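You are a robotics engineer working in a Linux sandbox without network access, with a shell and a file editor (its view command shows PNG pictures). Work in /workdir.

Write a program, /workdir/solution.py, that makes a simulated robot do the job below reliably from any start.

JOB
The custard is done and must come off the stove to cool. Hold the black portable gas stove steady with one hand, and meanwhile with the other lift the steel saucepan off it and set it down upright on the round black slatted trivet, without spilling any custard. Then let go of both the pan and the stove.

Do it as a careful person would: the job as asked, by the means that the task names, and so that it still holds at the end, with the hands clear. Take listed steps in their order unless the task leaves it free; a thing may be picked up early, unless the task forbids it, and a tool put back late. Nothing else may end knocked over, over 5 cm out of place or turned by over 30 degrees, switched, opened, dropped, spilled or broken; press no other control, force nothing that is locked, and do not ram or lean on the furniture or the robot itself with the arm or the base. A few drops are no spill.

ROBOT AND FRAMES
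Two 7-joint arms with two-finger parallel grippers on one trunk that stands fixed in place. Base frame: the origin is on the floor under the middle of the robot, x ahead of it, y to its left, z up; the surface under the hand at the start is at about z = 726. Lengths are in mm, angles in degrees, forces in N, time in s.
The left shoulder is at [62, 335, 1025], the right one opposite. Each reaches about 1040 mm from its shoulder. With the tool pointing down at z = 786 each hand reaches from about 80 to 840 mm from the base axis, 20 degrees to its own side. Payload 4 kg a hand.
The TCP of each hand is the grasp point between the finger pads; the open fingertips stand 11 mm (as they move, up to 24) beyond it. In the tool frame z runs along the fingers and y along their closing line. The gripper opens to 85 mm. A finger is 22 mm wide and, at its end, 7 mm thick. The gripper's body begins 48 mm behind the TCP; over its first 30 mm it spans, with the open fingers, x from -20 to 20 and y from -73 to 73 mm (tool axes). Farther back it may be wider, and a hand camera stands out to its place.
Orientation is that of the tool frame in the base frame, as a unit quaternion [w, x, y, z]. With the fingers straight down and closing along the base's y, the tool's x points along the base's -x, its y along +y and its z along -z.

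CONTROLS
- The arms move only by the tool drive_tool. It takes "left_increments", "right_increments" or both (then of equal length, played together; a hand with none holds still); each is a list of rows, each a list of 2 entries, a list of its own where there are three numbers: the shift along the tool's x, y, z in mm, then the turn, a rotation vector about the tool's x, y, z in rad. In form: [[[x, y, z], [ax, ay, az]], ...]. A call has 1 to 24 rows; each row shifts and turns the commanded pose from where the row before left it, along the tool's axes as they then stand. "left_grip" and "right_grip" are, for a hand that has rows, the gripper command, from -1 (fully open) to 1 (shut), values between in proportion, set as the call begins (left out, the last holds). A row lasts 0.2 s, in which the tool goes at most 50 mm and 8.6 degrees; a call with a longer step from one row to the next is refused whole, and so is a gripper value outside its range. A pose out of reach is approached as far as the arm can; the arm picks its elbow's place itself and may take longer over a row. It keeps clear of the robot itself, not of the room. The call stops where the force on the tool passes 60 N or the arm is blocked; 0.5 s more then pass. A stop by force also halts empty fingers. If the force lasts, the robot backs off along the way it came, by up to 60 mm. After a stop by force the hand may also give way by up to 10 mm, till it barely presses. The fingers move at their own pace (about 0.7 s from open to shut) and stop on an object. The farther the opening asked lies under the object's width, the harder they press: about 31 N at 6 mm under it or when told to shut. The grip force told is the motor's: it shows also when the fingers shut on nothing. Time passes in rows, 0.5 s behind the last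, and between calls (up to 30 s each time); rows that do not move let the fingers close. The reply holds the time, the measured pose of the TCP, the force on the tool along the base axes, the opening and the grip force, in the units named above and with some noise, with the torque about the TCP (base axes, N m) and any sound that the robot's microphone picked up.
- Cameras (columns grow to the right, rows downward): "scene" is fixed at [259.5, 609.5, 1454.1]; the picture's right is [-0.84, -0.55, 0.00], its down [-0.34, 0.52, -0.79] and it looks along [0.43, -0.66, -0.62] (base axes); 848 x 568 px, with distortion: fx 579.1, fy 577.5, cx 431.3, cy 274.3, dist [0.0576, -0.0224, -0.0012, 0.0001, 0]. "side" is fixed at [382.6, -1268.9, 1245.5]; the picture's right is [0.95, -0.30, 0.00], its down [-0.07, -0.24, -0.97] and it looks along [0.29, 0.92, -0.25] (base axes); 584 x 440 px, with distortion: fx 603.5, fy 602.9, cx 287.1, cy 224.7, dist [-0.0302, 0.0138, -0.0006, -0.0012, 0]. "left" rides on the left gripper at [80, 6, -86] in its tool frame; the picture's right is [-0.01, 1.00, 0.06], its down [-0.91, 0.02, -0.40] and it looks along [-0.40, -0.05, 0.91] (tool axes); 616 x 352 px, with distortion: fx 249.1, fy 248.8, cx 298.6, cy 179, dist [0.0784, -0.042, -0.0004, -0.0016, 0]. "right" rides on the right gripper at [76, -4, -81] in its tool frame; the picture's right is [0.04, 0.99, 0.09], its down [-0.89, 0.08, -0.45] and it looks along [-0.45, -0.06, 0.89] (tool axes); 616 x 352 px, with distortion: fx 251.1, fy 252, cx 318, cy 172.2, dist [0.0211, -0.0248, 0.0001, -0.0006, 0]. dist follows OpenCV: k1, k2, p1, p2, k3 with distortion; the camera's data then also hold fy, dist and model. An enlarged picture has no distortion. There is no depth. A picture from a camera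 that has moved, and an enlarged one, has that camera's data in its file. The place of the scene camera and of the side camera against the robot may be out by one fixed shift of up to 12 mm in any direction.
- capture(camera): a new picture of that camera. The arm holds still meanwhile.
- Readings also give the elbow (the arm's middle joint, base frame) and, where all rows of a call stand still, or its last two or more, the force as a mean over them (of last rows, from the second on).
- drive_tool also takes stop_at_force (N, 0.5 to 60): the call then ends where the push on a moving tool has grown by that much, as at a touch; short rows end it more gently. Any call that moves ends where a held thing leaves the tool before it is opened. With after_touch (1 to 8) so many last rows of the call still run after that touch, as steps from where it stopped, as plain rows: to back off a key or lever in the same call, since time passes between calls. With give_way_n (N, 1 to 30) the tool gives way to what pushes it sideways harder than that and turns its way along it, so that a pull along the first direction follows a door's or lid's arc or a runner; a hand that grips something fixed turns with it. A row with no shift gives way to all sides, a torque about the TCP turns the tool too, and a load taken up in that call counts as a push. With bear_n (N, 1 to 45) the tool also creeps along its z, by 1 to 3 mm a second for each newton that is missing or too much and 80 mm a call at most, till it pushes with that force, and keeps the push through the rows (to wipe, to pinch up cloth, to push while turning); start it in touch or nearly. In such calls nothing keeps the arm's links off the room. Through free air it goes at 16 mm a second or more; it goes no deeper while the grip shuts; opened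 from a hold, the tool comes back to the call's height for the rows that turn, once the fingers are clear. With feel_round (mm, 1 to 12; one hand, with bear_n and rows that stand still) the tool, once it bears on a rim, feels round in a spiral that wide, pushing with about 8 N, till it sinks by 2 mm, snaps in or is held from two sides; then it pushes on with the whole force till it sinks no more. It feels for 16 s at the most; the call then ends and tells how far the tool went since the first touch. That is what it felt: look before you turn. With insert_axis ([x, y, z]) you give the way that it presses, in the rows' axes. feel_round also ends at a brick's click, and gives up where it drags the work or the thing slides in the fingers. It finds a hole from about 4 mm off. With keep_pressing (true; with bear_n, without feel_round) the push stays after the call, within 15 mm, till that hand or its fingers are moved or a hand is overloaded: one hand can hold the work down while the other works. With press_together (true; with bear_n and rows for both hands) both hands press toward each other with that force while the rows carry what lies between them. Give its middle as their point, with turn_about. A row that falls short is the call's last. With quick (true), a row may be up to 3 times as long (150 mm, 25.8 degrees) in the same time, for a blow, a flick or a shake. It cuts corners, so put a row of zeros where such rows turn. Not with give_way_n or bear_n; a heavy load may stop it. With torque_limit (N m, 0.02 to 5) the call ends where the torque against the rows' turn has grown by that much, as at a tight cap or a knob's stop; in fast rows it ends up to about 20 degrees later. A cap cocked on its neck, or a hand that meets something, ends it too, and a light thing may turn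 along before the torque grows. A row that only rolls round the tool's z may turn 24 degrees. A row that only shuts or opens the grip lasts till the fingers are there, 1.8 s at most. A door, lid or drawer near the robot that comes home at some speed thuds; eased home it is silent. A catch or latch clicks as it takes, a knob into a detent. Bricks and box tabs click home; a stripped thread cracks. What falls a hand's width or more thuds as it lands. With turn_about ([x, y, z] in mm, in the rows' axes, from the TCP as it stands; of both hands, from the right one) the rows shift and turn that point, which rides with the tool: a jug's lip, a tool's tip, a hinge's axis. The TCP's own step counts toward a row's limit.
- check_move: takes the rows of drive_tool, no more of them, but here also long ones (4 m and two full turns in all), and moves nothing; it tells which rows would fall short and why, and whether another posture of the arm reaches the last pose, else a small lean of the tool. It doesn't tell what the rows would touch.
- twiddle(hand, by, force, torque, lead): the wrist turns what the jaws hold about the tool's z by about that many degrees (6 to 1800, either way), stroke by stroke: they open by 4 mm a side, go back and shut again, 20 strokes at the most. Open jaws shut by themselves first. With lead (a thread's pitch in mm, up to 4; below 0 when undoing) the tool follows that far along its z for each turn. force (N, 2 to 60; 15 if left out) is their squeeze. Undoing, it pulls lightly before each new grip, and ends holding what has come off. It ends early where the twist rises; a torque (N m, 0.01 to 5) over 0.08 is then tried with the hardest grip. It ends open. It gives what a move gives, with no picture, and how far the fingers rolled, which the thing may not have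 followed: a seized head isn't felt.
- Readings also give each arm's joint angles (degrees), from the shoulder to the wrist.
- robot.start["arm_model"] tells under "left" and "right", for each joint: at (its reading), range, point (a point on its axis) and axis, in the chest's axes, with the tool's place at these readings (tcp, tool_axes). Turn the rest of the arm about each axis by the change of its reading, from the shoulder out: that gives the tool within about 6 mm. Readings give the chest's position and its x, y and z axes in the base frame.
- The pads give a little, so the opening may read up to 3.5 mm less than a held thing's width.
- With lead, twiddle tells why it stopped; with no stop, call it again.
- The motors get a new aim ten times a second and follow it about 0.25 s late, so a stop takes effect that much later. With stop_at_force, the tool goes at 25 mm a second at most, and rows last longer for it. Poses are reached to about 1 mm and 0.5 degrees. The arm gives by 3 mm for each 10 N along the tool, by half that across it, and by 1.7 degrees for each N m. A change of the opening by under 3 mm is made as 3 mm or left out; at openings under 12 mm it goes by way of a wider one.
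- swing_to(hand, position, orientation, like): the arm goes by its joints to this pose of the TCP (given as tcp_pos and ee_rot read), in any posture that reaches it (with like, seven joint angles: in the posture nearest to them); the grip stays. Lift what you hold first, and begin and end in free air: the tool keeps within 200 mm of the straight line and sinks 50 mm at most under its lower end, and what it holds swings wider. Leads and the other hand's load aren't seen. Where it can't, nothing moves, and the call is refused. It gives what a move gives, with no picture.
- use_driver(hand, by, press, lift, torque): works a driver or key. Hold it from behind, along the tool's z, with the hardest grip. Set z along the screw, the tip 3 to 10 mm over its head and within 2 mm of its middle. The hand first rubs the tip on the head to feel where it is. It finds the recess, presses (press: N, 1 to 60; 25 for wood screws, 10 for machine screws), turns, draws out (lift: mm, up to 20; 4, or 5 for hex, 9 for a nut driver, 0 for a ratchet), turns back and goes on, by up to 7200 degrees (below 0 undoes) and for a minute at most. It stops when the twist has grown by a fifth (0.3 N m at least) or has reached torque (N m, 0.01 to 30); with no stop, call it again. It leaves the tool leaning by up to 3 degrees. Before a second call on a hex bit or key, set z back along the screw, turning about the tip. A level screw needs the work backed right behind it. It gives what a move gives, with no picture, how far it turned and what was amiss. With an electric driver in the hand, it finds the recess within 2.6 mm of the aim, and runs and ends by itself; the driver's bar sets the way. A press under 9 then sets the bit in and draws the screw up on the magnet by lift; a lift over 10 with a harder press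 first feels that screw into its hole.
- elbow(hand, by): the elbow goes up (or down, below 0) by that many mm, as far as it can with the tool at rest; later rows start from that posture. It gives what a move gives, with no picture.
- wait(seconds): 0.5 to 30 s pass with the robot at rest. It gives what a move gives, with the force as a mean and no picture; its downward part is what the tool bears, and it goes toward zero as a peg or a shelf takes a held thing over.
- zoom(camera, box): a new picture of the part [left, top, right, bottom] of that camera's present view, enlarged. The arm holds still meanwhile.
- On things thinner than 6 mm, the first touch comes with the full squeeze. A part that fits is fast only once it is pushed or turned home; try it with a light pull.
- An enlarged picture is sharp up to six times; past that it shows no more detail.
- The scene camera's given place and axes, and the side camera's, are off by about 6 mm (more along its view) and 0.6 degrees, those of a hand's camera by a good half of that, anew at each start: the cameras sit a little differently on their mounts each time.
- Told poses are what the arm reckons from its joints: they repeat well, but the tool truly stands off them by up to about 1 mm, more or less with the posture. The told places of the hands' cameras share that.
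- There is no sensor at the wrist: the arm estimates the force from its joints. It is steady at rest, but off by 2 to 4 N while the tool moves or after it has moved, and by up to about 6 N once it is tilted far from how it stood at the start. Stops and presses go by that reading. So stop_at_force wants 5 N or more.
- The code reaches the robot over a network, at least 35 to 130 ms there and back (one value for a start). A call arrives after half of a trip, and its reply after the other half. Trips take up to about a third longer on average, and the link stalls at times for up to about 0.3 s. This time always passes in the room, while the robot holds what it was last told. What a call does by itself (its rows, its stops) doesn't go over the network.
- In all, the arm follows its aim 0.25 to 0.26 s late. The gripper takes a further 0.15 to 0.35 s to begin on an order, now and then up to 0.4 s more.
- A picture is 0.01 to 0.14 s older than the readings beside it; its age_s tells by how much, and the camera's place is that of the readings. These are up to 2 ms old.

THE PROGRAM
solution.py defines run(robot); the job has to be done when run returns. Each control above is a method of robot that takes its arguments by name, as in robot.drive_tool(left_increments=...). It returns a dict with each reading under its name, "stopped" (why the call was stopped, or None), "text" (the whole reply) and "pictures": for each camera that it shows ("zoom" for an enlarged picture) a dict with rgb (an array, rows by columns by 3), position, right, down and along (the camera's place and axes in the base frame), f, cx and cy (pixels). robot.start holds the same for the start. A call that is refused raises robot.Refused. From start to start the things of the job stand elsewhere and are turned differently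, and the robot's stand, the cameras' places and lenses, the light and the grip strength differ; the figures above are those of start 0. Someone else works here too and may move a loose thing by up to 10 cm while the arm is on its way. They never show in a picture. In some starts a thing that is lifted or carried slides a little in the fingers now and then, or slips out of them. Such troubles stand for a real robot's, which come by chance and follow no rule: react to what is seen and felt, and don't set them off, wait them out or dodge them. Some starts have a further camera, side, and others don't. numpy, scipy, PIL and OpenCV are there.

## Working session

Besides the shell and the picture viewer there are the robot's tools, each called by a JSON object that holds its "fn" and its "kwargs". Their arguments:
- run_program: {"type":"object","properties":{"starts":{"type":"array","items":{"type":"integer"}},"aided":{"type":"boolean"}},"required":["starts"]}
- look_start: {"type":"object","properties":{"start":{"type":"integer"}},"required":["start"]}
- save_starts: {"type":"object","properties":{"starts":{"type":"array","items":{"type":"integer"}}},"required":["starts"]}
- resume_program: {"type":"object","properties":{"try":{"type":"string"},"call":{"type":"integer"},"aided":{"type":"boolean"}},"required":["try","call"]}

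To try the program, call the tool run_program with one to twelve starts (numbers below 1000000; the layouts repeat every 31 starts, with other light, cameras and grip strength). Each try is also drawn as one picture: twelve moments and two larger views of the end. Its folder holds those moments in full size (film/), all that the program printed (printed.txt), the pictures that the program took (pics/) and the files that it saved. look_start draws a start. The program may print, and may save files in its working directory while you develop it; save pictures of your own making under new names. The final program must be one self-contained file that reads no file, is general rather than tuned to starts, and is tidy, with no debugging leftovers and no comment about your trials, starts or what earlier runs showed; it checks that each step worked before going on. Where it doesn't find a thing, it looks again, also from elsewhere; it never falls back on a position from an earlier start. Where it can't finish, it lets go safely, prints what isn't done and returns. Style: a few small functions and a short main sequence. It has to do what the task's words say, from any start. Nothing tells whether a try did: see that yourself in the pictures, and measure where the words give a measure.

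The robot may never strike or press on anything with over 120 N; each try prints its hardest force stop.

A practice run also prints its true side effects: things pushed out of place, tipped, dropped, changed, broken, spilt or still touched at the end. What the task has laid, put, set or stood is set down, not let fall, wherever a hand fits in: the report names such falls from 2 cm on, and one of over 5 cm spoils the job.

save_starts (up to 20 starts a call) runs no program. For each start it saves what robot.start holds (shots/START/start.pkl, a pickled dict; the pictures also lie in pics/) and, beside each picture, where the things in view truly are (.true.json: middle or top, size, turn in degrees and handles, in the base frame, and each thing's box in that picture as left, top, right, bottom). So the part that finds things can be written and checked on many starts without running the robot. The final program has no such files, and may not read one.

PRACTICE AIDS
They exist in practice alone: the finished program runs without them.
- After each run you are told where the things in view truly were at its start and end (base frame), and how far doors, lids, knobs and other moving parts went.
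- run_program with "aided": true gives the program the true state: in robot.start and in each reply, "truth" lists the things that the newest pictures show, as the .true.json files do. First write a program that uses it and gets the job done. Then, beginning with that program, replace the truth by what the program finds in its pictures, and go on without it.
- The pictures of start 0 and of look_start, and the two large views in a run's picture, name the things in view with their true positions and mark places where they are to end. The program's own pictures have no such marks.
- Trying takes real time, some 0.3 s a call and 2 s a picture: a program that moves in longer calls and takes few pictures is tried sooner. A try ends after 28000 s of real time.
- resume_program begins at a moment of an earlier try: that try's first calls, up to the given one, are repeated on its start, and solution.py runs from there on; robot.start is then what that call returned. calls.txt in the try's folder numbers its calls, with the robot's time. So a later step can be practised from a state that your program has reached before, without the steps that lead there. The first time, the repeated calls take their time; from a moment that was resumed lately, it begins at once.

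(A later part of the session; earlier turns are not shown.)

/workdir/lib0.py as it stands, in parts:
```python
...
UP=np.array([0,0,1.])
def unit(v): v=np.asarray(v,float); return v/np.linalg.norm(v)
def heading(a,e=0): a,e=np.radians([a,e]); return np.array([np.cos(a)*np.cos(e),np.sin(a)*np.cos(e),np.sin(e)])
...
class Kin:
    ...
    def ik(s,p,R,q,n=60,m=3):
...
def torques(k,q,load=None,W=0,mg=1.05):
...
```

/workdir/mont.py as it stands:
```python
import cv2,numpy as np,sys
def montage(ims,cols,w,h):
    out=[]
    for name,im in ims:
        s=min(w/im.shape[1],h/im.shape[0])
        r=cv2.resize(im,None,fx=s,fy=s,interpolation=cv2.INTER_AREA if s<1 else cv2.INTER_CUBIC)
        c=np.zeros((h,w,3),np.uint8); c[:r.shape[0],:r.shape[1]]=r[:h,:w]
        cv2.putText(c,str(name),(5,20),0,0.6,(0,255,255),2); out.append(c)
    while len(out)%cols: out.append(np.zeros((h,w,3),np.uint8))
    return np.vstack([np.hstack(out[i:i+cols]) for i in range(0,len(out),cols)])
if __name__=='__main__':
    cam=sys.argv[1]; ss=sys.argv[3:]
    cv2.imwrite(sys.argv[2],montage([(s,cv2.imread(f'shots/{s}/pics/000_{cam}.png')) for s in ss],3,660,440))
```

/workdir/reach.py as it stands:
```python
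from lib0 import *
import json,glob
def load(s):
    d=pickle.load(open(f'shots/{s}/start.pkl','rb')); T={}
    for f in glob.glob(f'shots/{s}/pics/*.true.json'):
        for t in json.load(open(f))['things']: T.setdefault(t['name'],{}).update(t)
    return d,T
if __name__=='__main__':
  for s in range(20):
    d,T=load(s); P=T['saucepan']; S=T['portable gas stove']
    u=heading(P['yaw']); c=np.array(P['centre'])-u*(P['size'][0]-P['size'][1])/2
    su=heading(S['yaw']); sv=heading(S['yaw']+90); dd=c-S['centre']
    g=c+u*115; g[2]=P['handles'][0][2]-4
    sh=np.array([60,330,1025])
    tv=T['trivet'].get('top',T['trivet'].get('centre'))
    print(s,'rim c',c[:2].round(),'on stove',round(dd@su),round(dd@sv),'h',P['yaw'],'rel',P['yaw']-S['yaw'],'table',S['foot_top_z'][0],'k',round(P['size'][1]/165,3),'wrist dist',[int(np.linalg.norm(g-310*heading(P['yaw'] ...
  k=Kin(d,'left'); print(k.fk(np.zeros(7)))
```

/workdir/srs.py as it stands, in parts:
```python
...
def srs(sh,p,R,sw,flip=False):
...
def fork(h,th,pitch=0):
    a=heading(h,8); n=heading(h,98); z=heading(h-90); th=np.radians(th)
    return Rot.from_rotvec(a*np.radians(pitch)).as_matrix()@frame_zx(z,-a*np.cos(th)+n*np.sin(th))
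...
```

```bash
cd /workdir && cat > vv.py <<'E'
import pickle,sys,cv2,glob
from mont import montage
def V(s): return pickle.load(open(glob.glob(f'runs/008_start{s}/views.pkl')[0],'rb'))
if __name__=='__main__':
    keys=sys.argv[1].split(','); ss=sys.argv[2:]
    ims=[]
    for s in ss:
        v=V(s)
        for k in keys:
            if k in v: ims.append((s+k,v[k]['rgb'][:,:,::-1].copy()))
    cv2.imwrite('v/m.png',montage(ims,3,616,352))
E
python vv.py A,Az,C0,C,Cz,B,Bz,D,S 0
```

```text
(no output)
```

View /workdir/v/m.png

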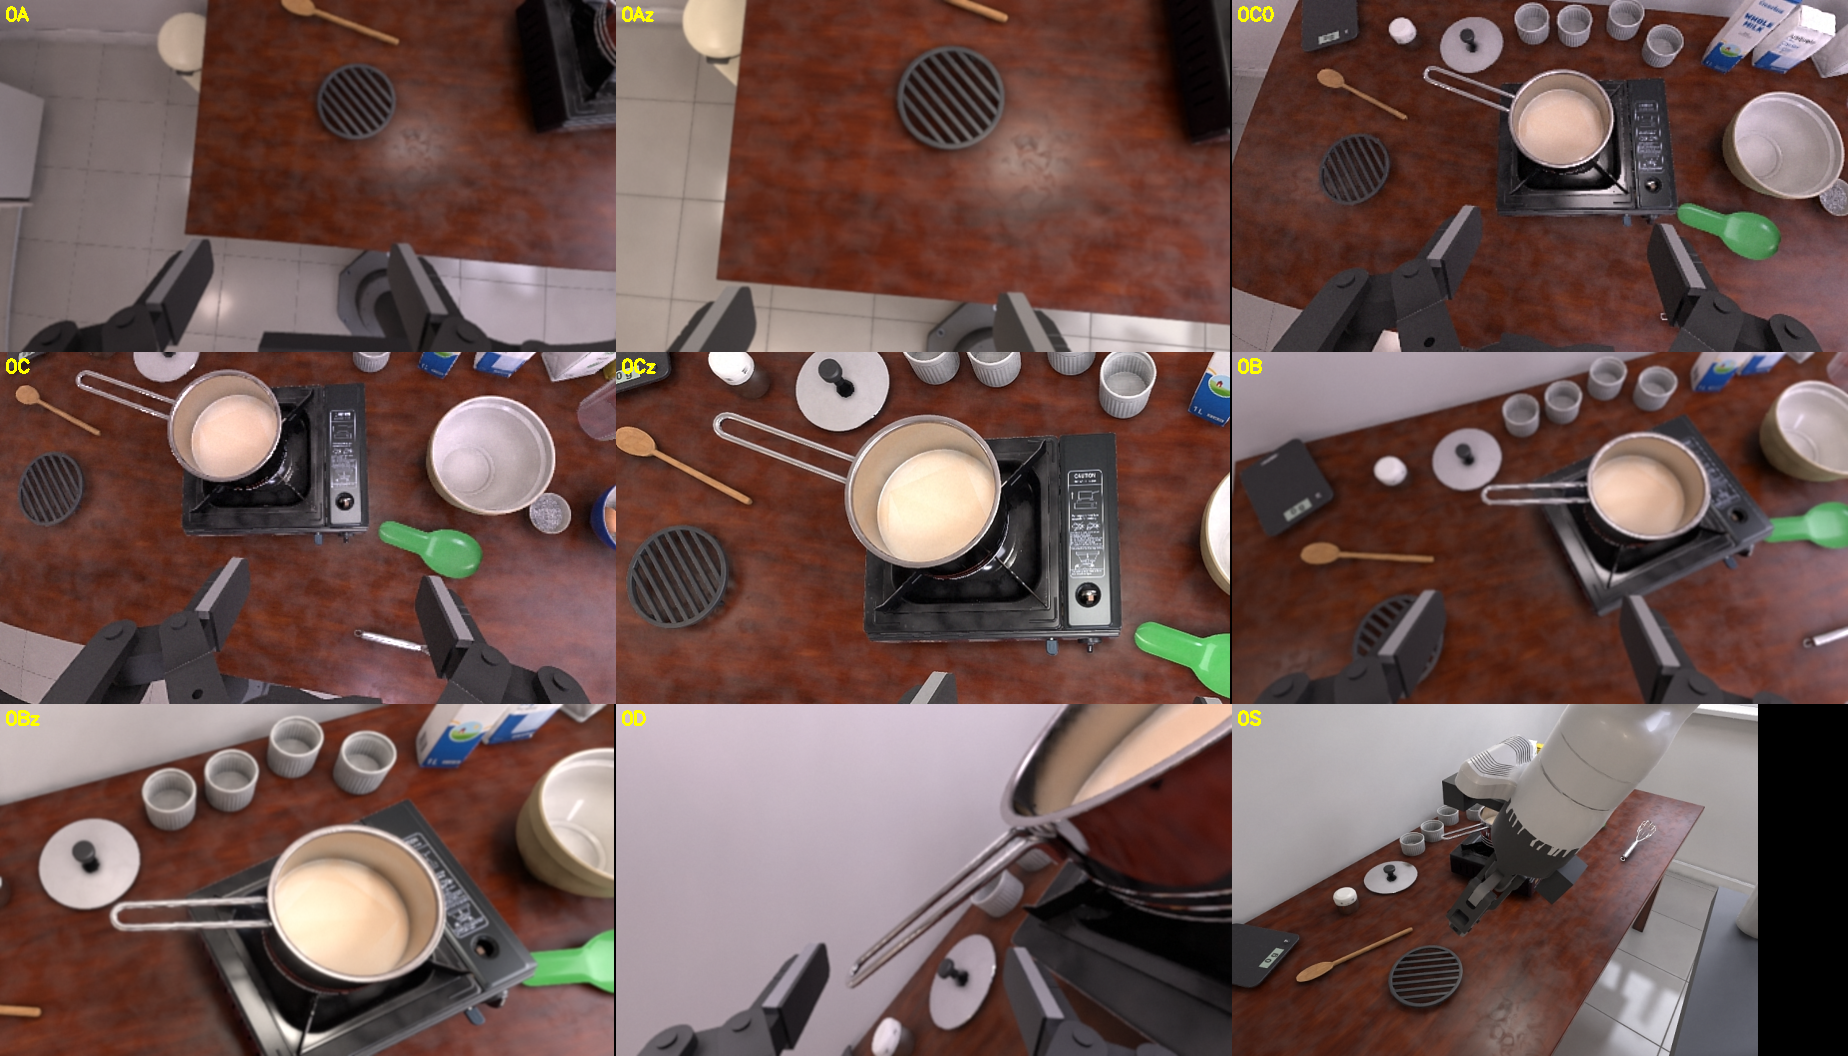

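```bash
cd /workdir && python vv.py C0 0 1 2 3 5 6 8 9 13 14 18 19
```

```text
(no output)
```

View /workdir/v/m.png

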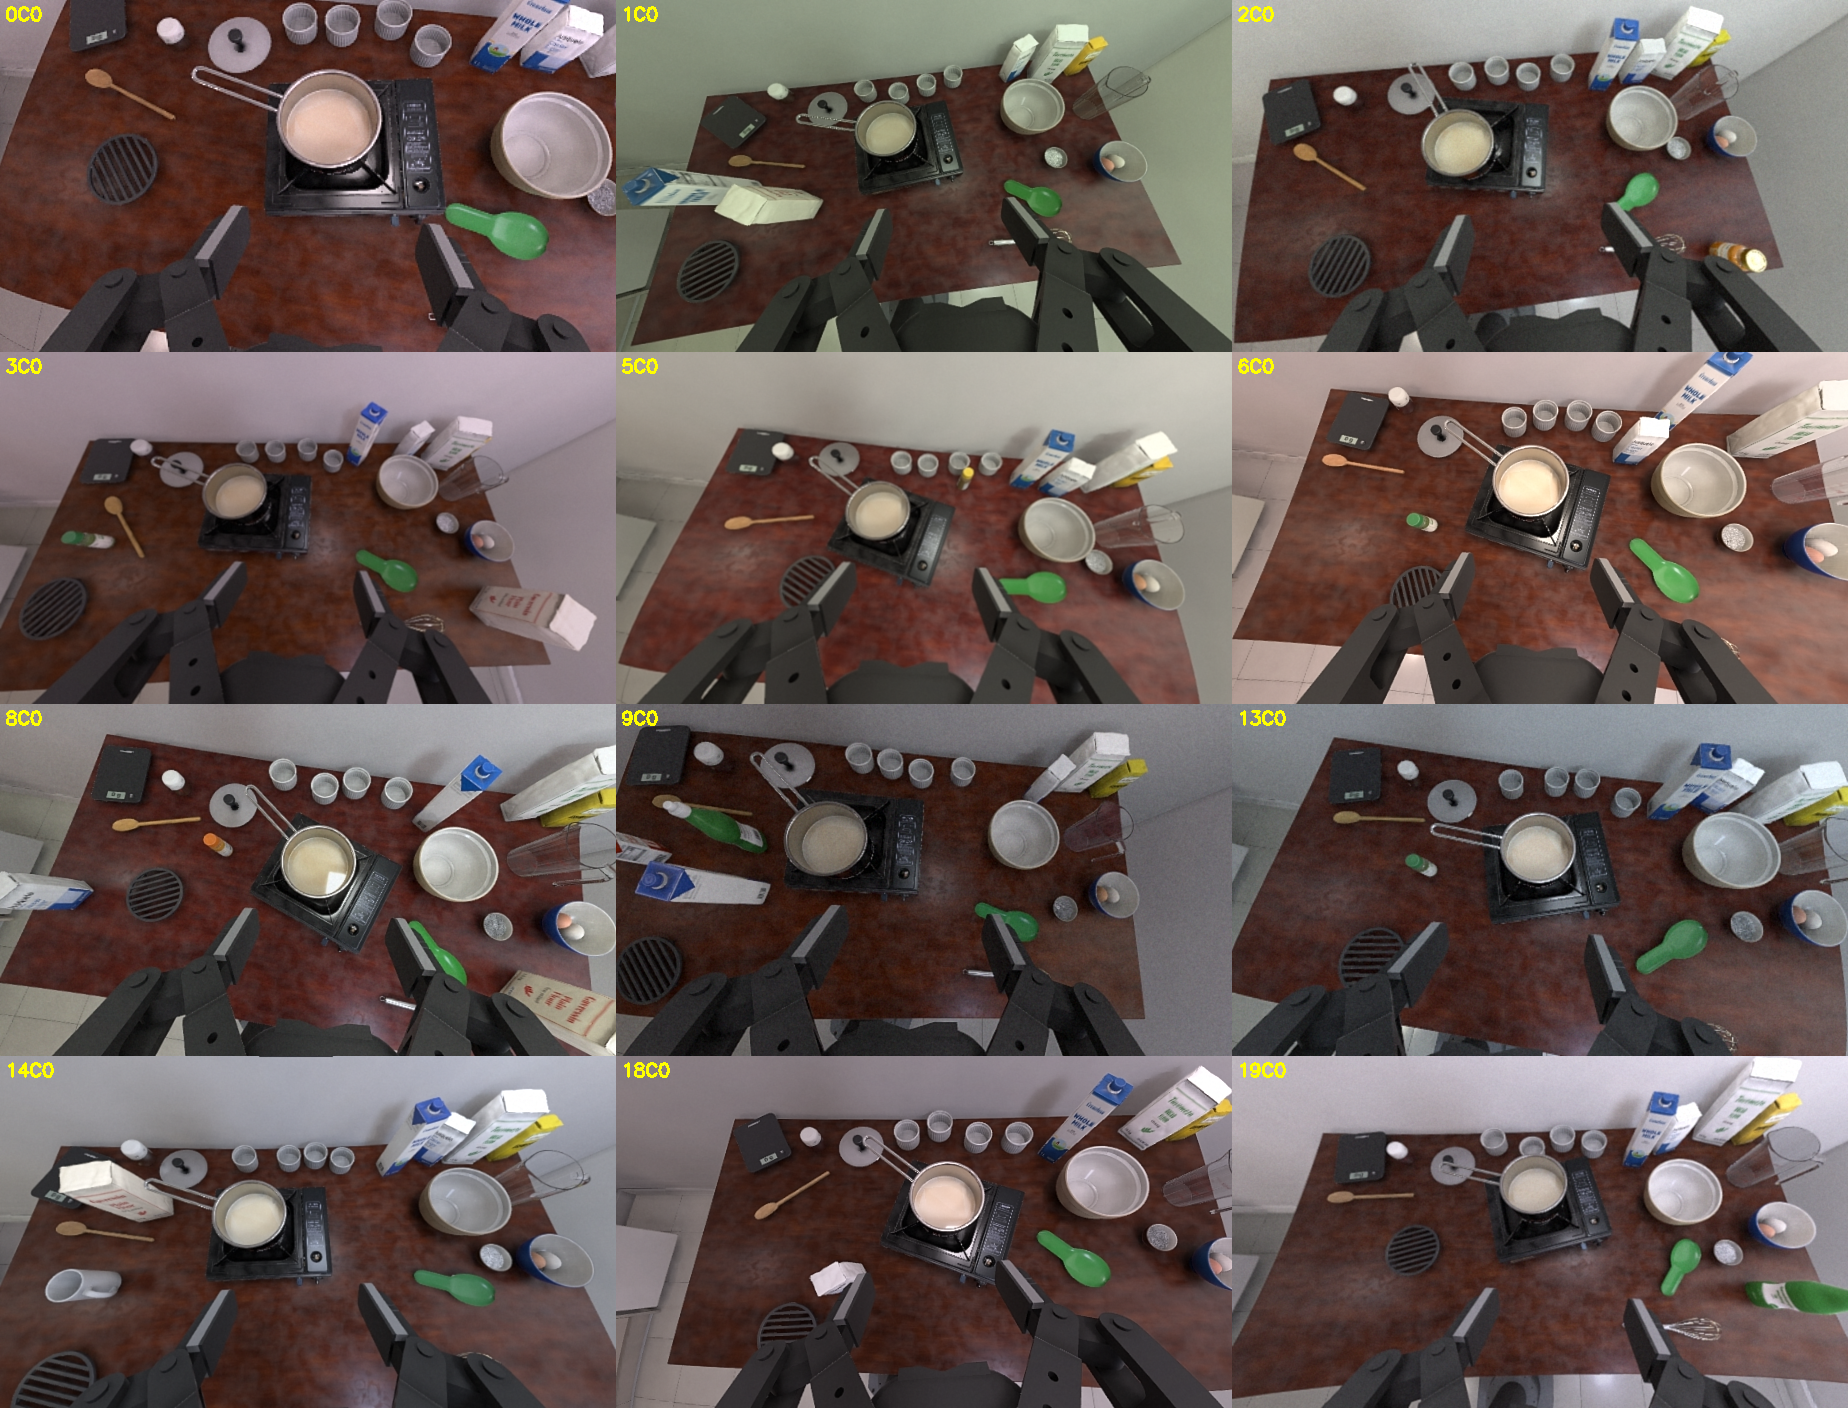

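```bash
cd /workdir && python vv.py Cz 1 2 3 5 8 9 && cp v/m.png v/m1.png && python vv.py Bz 1 2 3 5 8 9 && python -c "
import cv2,numpy as np
cv2.imwrite('v/m.png',np.vstack([cv2.imread('v/m1.png'),cv2.imread('v/m.png')]))"
```

```text
(no output)
```

View /workdir/v/m.png

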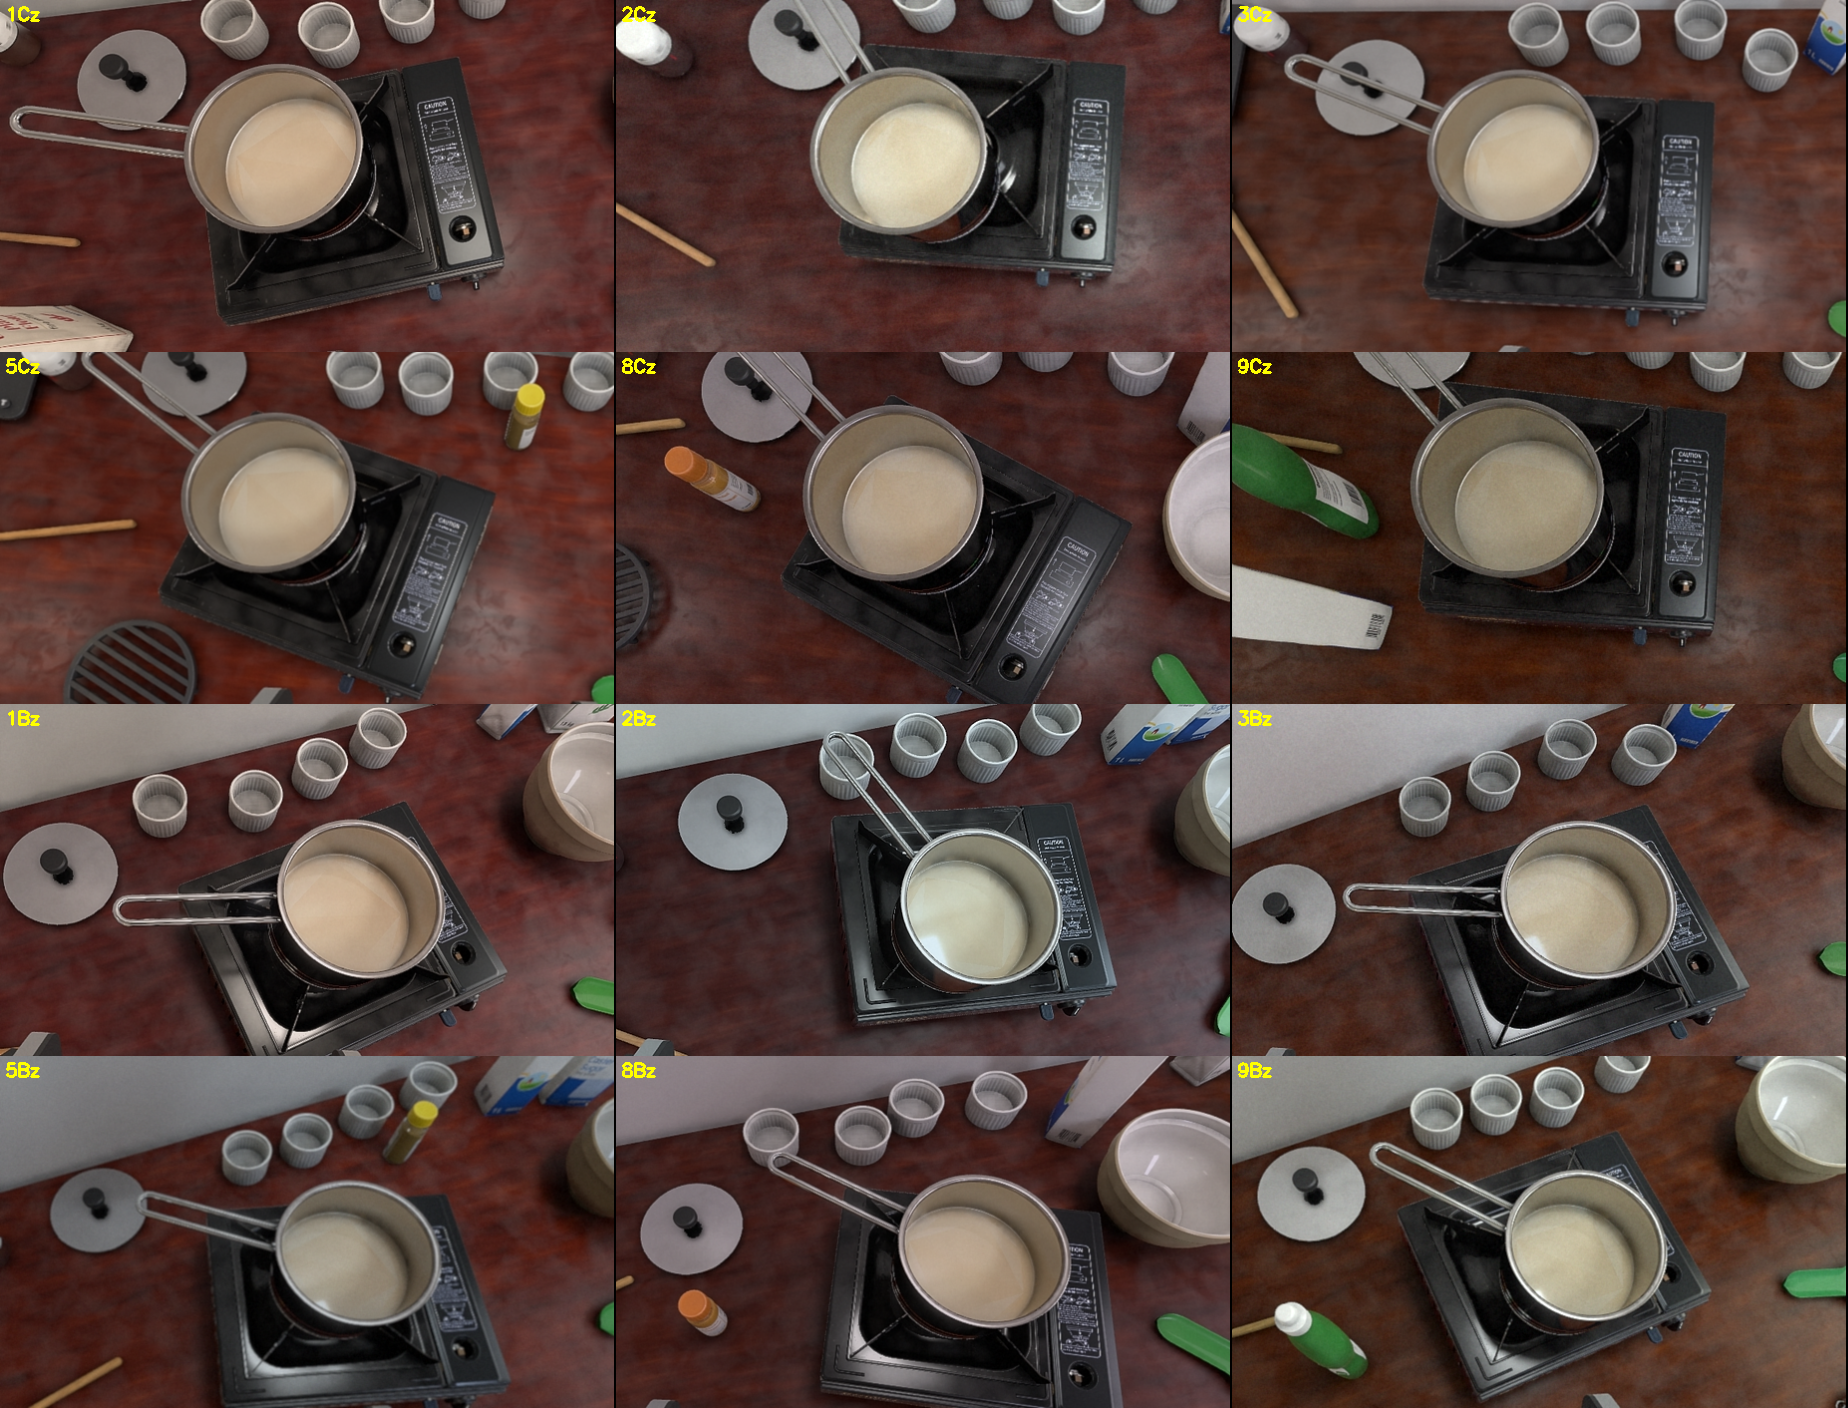

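```bash
cd /workdir && cat > pl0.py <<'E'
from reach import *
from srs import srs,fork
sh=np.array([60,330,1024.8])
def post(p,R,sw):
    sw=np.radians(sw); w=p-309.5*R[:,2]; d=w-sh; L=np.linalg.norm(d); d/=L
    if L>728: return None
    a=(L*L+420.8**2-314.4**2)/(2*L); r=np.sqrt(420.8**2-a*a)
    left=unit(np.cross(UP,d)); up=np.cross(d,left)
    return sh+a*d+r*(np.cos(sw)*up+np.sin(sw)*left),w
def t2(e,w,p,c): return 9.81e-3*(1.98*(e-sh)+1.96*(w-sh)+1.08*(p-sh)+1.33*(c-sh))@unit((e-sh)*[1,1,0])
if __name__=='__main__':
  for s in range(20):
    d,T=load(s); k=Kin(d,'left'); P=T['saucepan']; h=P['yaw']; u=heading(h); c=np.array(P['centre'])-u*(P['size'][0]-P['size'][1])/2
    out=[]
    for hh in (h,80,100):
      o=[]
      for r in (140,175):
        g=c+heading(hh)*r; g[2]=P['handles'][0][2]+(r-155)*.14; R=fork(hh,58,3)
        for sw in (90,-90):
            x=post(g,R,sw)
            if x is None: o.append('  --'); continue
            o.append('%.1f'%t2(*x,g,c))
            if hh==h and r==140:
                q,e=k.ik(g,R,srs(sh,g,R,sw)[0]); o[-1]+='(%.1f)'%torques(k,q,c,13)[1]
      out.append('%d: '%hh+' '.join(o))
    tv=T['trivet'].get('top',T['trivet'].get('centre'))
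    print(s,c[:2].round(),tv[:2],' | '.join(out))
E
python pl0.py; python -c "
from reach import *
d,T=load(9)
for n,t in T.items(): print(n,{k:v for k,v in t.items() if k in('centre','top','size','yaw')})
" | cut -c1-150
```

```text
0 [ 774. -221.] [690.0, 260.0] 76: 35.2(35.6) 33.8(33.3) 34.1 33.6 | 80: 35.6 33.3 34.4 32.9 | 100: 38.1 32.8 36.6 31.2
1 [ 828. -107.] [480.0, 514.0] 80: 33.8(34.2) 33.3(32.9) 32.8 33.4 | 80: 33.8(34.2) 33.3(32.9) 32.8 33.4 | 100: 36.0 31.2 34.6 30.2
2 [781. -88.] [506.0, 309.0] 27: 39.1(39.4) 41.7(41.7)   --   -- | 80: 30.8 30.2 29.7 30.3 | 100: 33.2 27.8 31.9 26.9
3 [802. -35.] [453.0, 507.0] 75: 29.9(30.3) 31.6(31.2) 29.1 32.1 | 80: 30.1 30.6 29.2 30.9 | 100: 32.4 27.6 31.1 27.0
4 [ 740. -168.] [418.0, 401.0] 81: 32.1(32.5) 29.6(29.1) 30.9 29.4 | 80: 32.0 29.7 30.8 29.6 | 100: 34.7 28.5 33.3 27.2
5 [ 762. -126.] [571.0, 110.0] 55: 30.9(31.4) 35.3(34.9) 30.9 36.0 | 80: 31.3 29.9 30.2 29.9 | 100: 33.9 28.0 32.5 26.9
6 [ 782. -241.] [487.0, 80.0] 57: 36.2(36.7) 38.5(38.1) 35.9 39.0 | 80: 36.8 34.5 35.6 34.0 | 100: 39.3 34.4 37.8 32.7
7 [ 785. -115.] [398.0, 380.0] 62: 31.5(31.9) 34.8(34.4) 31.2 35.4 | 80: 32.0 31.0 30.9 31.0 | 100: 34.4 29.0 33.0 27.9
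8 [ 724. -230.] [635.0, 270.0] 48: 33.1(33.6) 37.0(36.6) 33.2 37.8 | 80: 33.9 30.8 32.6 30.4 | 100: 36.6 30.6 35.2 29.0
9 [749. -37.] [422.0, 444.0] 45: 29.3(29.7) 35.7(35.4) 30.2 36.8 | 80: 27.7 27.7 26.6 28.1 | 100: 30.3 24.6 29.0 24.0
10 [803. -58.] [618.0, 497.0] 76: 30.6(31.1) 31.8(31.3) 29.8 32.2 | 80: 30.9 30.9 29.9 31.2 | 100: 33.1 28.2 31.8 27.5
11 [773. -62.] [411.0, 257.0] 59: 29.3(29.8) 34.1(33.6) 29.3 34.8 | 80: 29.6 29.4 28.6 29.6 | 100: 32.1 26.6 30.8 25.9
12 [ 851. -113.] [455.0, 223.0] 72: 35.1(35.5) 36.4(35.9) 34.4 36.7 | 80: 35.3 34.9 34.3 34.9 | 100: 37.2 32.9 35.8 31.8
13 [ 788. -246.] [505.0, 173.0] 86: 37.9(38.2) 34.7(34.1) 36.6 33.8 | 80: 37.3 35.1 36.1 34.6 | 100: 39.7 35.1 38.3 33.3
14 [ 772. -135.] [391.0, 367.0] 72: 31.5(31.9) 32.2(31.7) 30.6 32.5 | 80: 32.1 30.7 31.0 30.7 | 100: 34.6 28.9 33.2 27.8
15 [ 795. -121.] [442.0, 142.0] 59: 32.5(32.9) 36.1(35.7) 32.4 36.8 | 80: 32.6 31.7 31.6 31.7 | 100: 35.0 29.8 33.6 28.7
16 [ 801. -108.] [529.0, 344.0] 65: 32.0(32.5) 34.9(34.4) 31.6 35.4 | 80: 32.5 31.7 31.4 31.8 | 100: 34.8 29.6 33.5 28.6
17 [ 828. -118.] [436.0, 171.0] 87: 34.8(35.1) 32.5(32.0) 33.6 32.2 | 80: 34.2 33.5 33.2 33.6 | 100: 36.3 31.6 34.9 30.5
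18 [ 774. -285.] [470.0, 203.0] 48: 38.7(39.1) 41.4(41.1) 38.9 42.0 | 80: 38.5 35.9 37.2 35.2 | 100: 40.9 36.6 39.4 34.6
19 [ 857. -155.] [703.0, 251.0] 84: 37.4(37.7) 35.8(35.3) 36.2 35.4 | 80: 37.1 36.3 36.1 36.2 | 100: 39.1 35.0 37.7 33.6
portable gas stove {'centre': [787.0, -60.0, 751.0], 'size': [340.0, 274.0, 92.0], 'yaw': -90.0}
saucepan {'centre': [801.0, 15.0, 860.0], 'size': [310.0, 162.0, 103.0], 'yaw': 45.0}
trivet {'top': [422.0, 444.0, 721.0], 'size': [167.0, 167.0, 17.0], 'yaw': 40.0, 'centre': [422.0, 444.0, 713.0]}
lid {'centre': [725.0, 503.0, 827.0], 'size': [25.0, 25.0, 10.0], 'yaw': -124.0}
milk carton {'centre': [638.0, 230.0, 813.0], 'size': [64.0, 64.0, 217.0], 'yaw': 79.0}
whisk {'centre': [437.0, -502.0, 723.0], 'size': [253.0, 54.0, 56.0], 'yaw': -91.0}
spoon rest {'centre': [594.0, -506.0, 718.0], 'size': [204.0, 85.0, 26.0], 'yaw': -110.0}
dip dish {'centre': [640.0, -688.0, 719.0], 'size': [79.0, 77.0, 28.0], 'yaw': -128.0}
washing-up liquid {'centre': [783.0, 251.0, 809.0], 'size': [73.0, 47.0, 209.0], 'yaw': -150.0}
```

```bash
cd /workdir && mkdir -p src && cat > src/a_base.py <<'E'
"""Moves the saucepan from the gas stove to the trivet while the other hand holds the stove."""
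import cv2
import numpy as np
from scipy import ndimage, optimize
from scipy.spatial.transform import Rotation

UP = np.array([0.0, 0.0, 1.0])
UPPER_ARM, FOREARM, HAND = 420.8, 314.4, 309.5
SHOULDER = {"left": np.array([60.0, 330.0, 1025.0]), "right": np.array([60.0, -330.0, 1025.0])}


class Failed(Exception):
    """A step did not work."""


# ---------------------------------------------------------------- geometry

def unit(v):
    return np.asarray(v, float) / np.linalg.norm(v)


def heading(azimuth, elevation=0.0):
    a, e = np.broadcast_arrays(np.radians(azimuth), np.radians(elevation))
    return np.stack([np.cos(a) * np.cos(e), np.sin(a) * np.cos(e), np.sin(e)], -1)


def azimuth_of(v):
    return np.degrees(np.arctan2(v[1], v[0]))


def turn(axis, degrees):
    return Rotation.from_rotvec(np.asarray(axis) * np.radians(degrees)).as_matrix()


def frame(z, x):
    """Tool axes with the fingers along z and the camera toward x."""
    y = unit(np.cross(z, x))
    return np.column_stack([np.cross(y, z), y, z])


def posture(hand, pose, swivel=0.0, bend=1):
    """Elbow, wrist and joint angles for a tool pose; swivel 0 is elbow up, 90 elbow to the left."""
    position, axes = pose
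    wrist = position - HAND * axes[:, 2]
    span = np.clip(np.linalg.norm(wrist - SHOULDER[hand]), 150, UPPER_ARM + FOREARM - 0.1)
    out = unit(wrist - SHOULDER[hand])
    along = (span ** 2 + UPPER_ARM ** 2 - FOREARM ** 2) / (2 * span)
    upper = along * out + np.sqrt(UPPER_ARM ** 2 - along ** 2) * turn(out, -swivel) @ frame(out, UP)[:, 0]
    joints, link = [], np.eye(3)
    for way, sign in ((upper, 1), (span * out - upper, 1), (axes[:, 2], bend)):
        local = link.T @ unit(way)
        joints += [azimuth_of(sign * local), sign * np.degrees(np.arccos(local[2]))]
        link = link @ turn(UP, joints[-2]) @ turn([0, 1, 0], joints[-1])
    joints = [-joints[0], *joints[1:], azimuth_of(-link.T @ axes[:, 0])]
    return SHOULDER[hand] + upper, wrist, np.array(joints)


# ---------------------------------------------------------------- arms

class Arm:
    """One arm, with its last readings and the pose that it was last told."""

    def __init__(self, robot, hand):
        self.robot, self.hand, self.reply = robot, hand, robot.start
        self.aim = self.pose()

    def read(self, name):
        return np.array(self.reply[f"{self.hand}_{name}"], float)

    def pose(self):
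        return self.read("tcp_pos"), Rotation.from_quat(np.roll(self.read("ee_rot"), -1)).as_matrix()

    def force(self):
        self.reply = self.robot.wait(seconds=0.5)
        return self.read("mean force")

    def rows(self, poses):
        return [[(axes.T @ (p - position)).tolist(), Rotation.from_matrix(axes.T @ a).as_rotvec().tolist()]
                for (position, axes), (p, a) in zip([self.aim] + poses, poses)]

    def follow(self, poses, **options):
        """Drives through the poses, one row each; False where the move was stopped."""
        for first in range(0, len(poses), 24):
            part = poses[first:first + 24]
            self.reply = self.robot.drive_tool(**{f"{self.hand}_increments": self.rows(part)}, **options)
            if self.reply["stopped"]:
                self.aim = self.pose()
                return False
            self.aim = part[-1]
        return True

    def move(self, position, axes=None, step=30.0, **options):
        start, start_axes = self.aim
        twist = Rotation.from_matrix(start_axes.T @ (start_axes if axes is None else axes)).as_rotvec()
        count = 1 + int(max(np.linalg.norm(position - start) / step, np.degrees(np.linalg.norm(twist)) / 4))
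        return self.follow([(start + t * (position - start), start_axes @ Rotation.from_rotvec(t * twist).as_matrix())
                            for t in np.linspace(0, 1, count + 1)[1:]], **options)

    def shift(self, by, **options):
        return self.move(self.aim[0] + by, **options)

    def jaws(self, opening):
        self.follow([self.aim] * 3, **{f"{self.hand}_grip": 1 - 2 * opening / 85})

    def swing(self, pose, swivel=0.0, bend=1):
        self.reply = self.robot.swing_to(
            hand=self.hand, position=pose[0].tolist(), like=posture(self.hand, pose, swivel, bend)[2].tolist(),
            orientation=np.roll(Rotation.from_matrix(pose[1]).as_quat(), 1).tolist())
        if self.reply["stopped"]:
            self.aim = self.pose()
            raise Failed(f"the {self.hand} arm was stopped on its way: {self.reply['stopped']}")
        self.aim = pose
E
cat > e3.py <<'E'
np.set_printoptions(precision=1,suppress=True,linewidth=250)
def truth(o):
    T={}
    for t in o['truth']: T.setdefault(t['name'],{}).update(t)
    return T
def fork_pose(pan, reach, roll=58.0, back=0.0):
    along, normal = heading(pan[3], 8), heading(pan[3], 98)
    axes = turn(along, 2) @ frame(heading(pan[3] - 90), normal * np.sin(np.radians(roll)) - along * np.cos(np.radians(roll)))
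    return pan[:3] + heading(pan[3]) * 155 - 2 * UP + along * (reach - 155) + axes[:, 2] * (4 - back), axes
def t2(e,w,p,c):
    sh=SHOULDER['left']; return 9.81e-3*(1.98*(e-sh)+1.96*(w-sh)+1.08*(p-sh)+1.33*(c-sh))@unit((e-sh)*[1,1,0])
def run(robot):
    f=open('log.txt','w')
    L,Rt=Arm(robot,'left'),Arm(robot,'right'); T=truth(robot.start); P=T['saucepan']; S=T['portable gas stove']; k=P['size'][1]/165
    h=P['yaw']; c=np.array(P['centre'])-heading(h)*(P['size'][0]-P['size'][1])/2; c[2]=P['handles'][0][2]+2
    pan=np.r_[c,h]; r=172*k; sh=SHOULDER['left']; table=S['centre'][2]-S['size'][2]/2
    tv=np.array(T['trivet'].get('top',T['trivet'].get('centre'))); tv[2]=table+17*k
    off=fork_pose(pan,r)[1].T@(c-fork_pose(pan,r)[0])
    def log(t,a=L):
        o=a.reply; L.reply=o; p,R=L.pose()
        print(t.ljust(7),o['time'],'STOP '+o['stopped'] if o['stopped'] else '','p',p,'lag',p-L.aim[0],'%.1f'%np.degrees(Rotation.from_matrix(R.T@L.aim[1]).magnitude()),'F',o['left_wrist_force'],'op',o['left_opening'],o['left_finger_force'],'q',np.round(o['left_joint angles']).astype(int),'e',np.round(o['left_elbow']).astype(int),'t2 %.1f'%t2(np.array(o['left_elbow']),p-HAND*R[:,2],p,p+R@off),'RF',o['right_wrist_force'][2],file=f,flush=True)
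    su=heading(S['yaw']); sv=heading(S['yaw']+90)
    spot=np.array(S['centre'])+su*50*k-sv*122*k; spot[2]=table+88*k+26
    az=S['yaw']+135; Rh=frame(heading(az,-70),-heading(az))
    Rt.jaws(0); Rt.swing((spot+UP*150,Rh)); Rt.move(spot+UP*25); Rt.move(spot-UP*20,step=3,stop_at_force=7); log('touch',Rt)
    print('touch dz',Rt.pose()[0]-spot,Rt.read('joint angles'),file=f)
    Rt.follow([Rt.aim]*4,bear_n=12,keep_pressing=True); log('hold',Rt)
    L.jaws(72)
    p,R=fork_pose(pan,r,45,60); L.swing((p+UP*130,R),-85,-1); log('swing')
    L.move(p,R); log('pre')
    L.move(*fork_pose(pan,r,45),step=15,stop_at_force=12); log('in')
    L.move(*fork_pose(pan,r)); L.jaws(46); log('grip'); F0=L.force()
    def carry(a,b,roll=(61,61),step=12,**o):
        n=3+int(max(np.linalg.norm((b-a)[:3])/step,abs(b-a)[3]/2.5)); calls=(n+23)//24; n=-(-n//calls)
        for i in range(calls):
            ts=(i+(1-np.cos(np.linspace(0,np.pi,n+1)[1:]))/2)/calls
            if not L.follow([fork_pose(a+t*(b-a),r,roll[0]+t*(roll[1]-roll[0])) for t in ts],**o): break
        return b
    toward=unit((sh-c)*[1,1,0])
    for hh,d in [(x,0) for x in np.arange(h,110,5)]+[(110,d) for d in (0,10,20,30)]:
        b=np.r_[c+toward*d+UP*2,hh]; ps=fork_pose(b,r); e,w,q=posture('left',ps,-85,-1)
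        if t2(e,w,ps[0],b[:3])<31.5: break
    print('plan',h,hh,d,t2(e,w,ps[0],b[:3]),file=f)
    a=carry(pan,b,(58,58)); log('turn')
    a=carry(a,a+[0,0,30,0],(58,61),step=4); log('lift')
    a=carry(a,a+[0,0,155,0]); log('lift')
    D=np.linalg.norm((a[:3]-sh)[:2])
    a=carry(a,a+np.r_[toward*max(0,D-770),0]); log('hub')
    L.reply=robot.elbow(hand='left',by=300); log('elbow'); print(L.reply['text'][:150],file=f)
    rimz=c[2]-107*k+17*k
    ok=[]
    for hp in range(0,261,10):
        ps=fork_pose(np.r_[tv[:2],rimz,hp],r); e,w,q=posture('left',ps,0,-1)
        b=np.r_[tv[:2],a[2],hp]
        poses=[fork_pose(a+t*(b-a),r) for t in np.linspace(0,1,11)[1:]]+[ps,fork_pose(np.r_[tv[:2],rimz,hp],r,45,50)]
        o=robot.check_move(left_increments=L.rows(poses))
        print(hp,w.round(),q.round(),'%.1f'%t2(e,w,ps[0],tv),{k:v for k,v in o.items() if k!='text' and v},o['text'][:230].replace('\n',' '),file=f)
E
cat src/a_base.py e3.py > solution.py; python - <<'E'
import sys; sys.path.insert(0,'/workdir')
exec(open('/workdir/solution.py').read())
from srs import srs
ps=fork_pose(np.array([780,-200,920,70.]),170)
print(posture('left',ps,-85,-1),srs(SHOULDER['left'],*ps,-85))
E
```

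```text
(array([258.4, -39. , 986.1]), array([550.7,  62.6, 930.6]), array([ 61.7,  95.3,  80.6,  80.2, -13. , -39.5, -36.4])) [[ 61.7  95.3  80.6  80.2 -13.  -39.5 -36.4]]
```

{"fn": "run_program", "kwargs": {"starts": [18], "aided": true}}

```text
start 18: the program ran to its end; ended at 55 s after 45 calls; force stops 0; side effects: stove is still touched; saucepan is still touched; picture: runs/009_start18/film.png
truly, at the start (base frame, mm): portable gas stove middle [757.0, -310.0, 779.0], turned -114.0 degrees; saucepan middle [825.0, -229.0, 892.0], turned 48.0 degrees; trivet top [470.0, 203.0, 749.0], turned 87.0 degrees; cartridge lever middle [583.0, -321.0, 795.0], slid to 0.0 (shut 0.0, open 23.0); gas knob middle [567.0, -371.0, 772.0], turned to 0.0 degrees (shut 0.0, open 160.0); caster sugar bag middle [616.0, 14.0, 802.0], turned 116.0 degrees; trivet middle [470.0, 203.0, 740.0], turned 87.0 degrees; cartridge lid middle [702.0, -447.0, 809.0], turned to -0.0 degrees (shut 0.0, open 100.0); gas cartridge middle [702.0, -433.0, 779.0], turned 66.0 degrees; pan support tray middle [776.0, -283.0, 820.0], turned -114.0 degrees; whisk middle [399.0, -655.0, 751.0], turned -98.0 degrees
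truly, at the end (base frame, mm): portable gas stove middle [757.0, -310.0, 779.0], turned -114.0 degrees; saucepan middle [618.0, -106.0, 1074.0], turned 111.0 degrees; trivet top [470.0, 203.0, 749.0], turned 87.0 degrees; cartridge lever middle [583.0, -321.0, 795.0], slid to 0.1 (shut 0.0, open 23.0); gas knob middle [567.0, -371.0, 772.0], turned to 0.0 degrees (shut 0.0, open 160.0); pan support tray middle [776.0, -282.0, 820.0], turned -114.0 degrees; cartridge lid middle [702.0, -447.0, 809.0], turned to -0.0 degrees (shut 0.0, open 100.0); gas cartridge middle [703.0, -433.0, 779.0], turned 66.0 degrees; caster sugar bag middle [616.0, 14.0, 802.0], turned 116.0 degrees; spoon rest middle [621.0, -660.0, 745.0], turned -137.0 degrees; whisk middle [399.0, -655.0, 751.0], turned -98.0 degrees; trivet middle [470.0, 203.0, 740.0], turned 87.0 degrees
truly, parts that move: cartridge lever slides from 0 (shut) to 23 (open) mm: 0 at the start, 0 to 0.1 on the way, 0.1 at the end; gas knob turns from 0 (shut) to 160 (open) degrees: 0 at the start, 0 to 0 on the way, 0 at the end; cartridge lid turns from 0 (shut) to 100 (open) degrees: -0 at the start, -0 to -0 on the way, -0 at the end; dial turns from 0 (shut) to 355 (open) degrees: 0 at the start, 0 to 0 on the way, 0 at the end
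```

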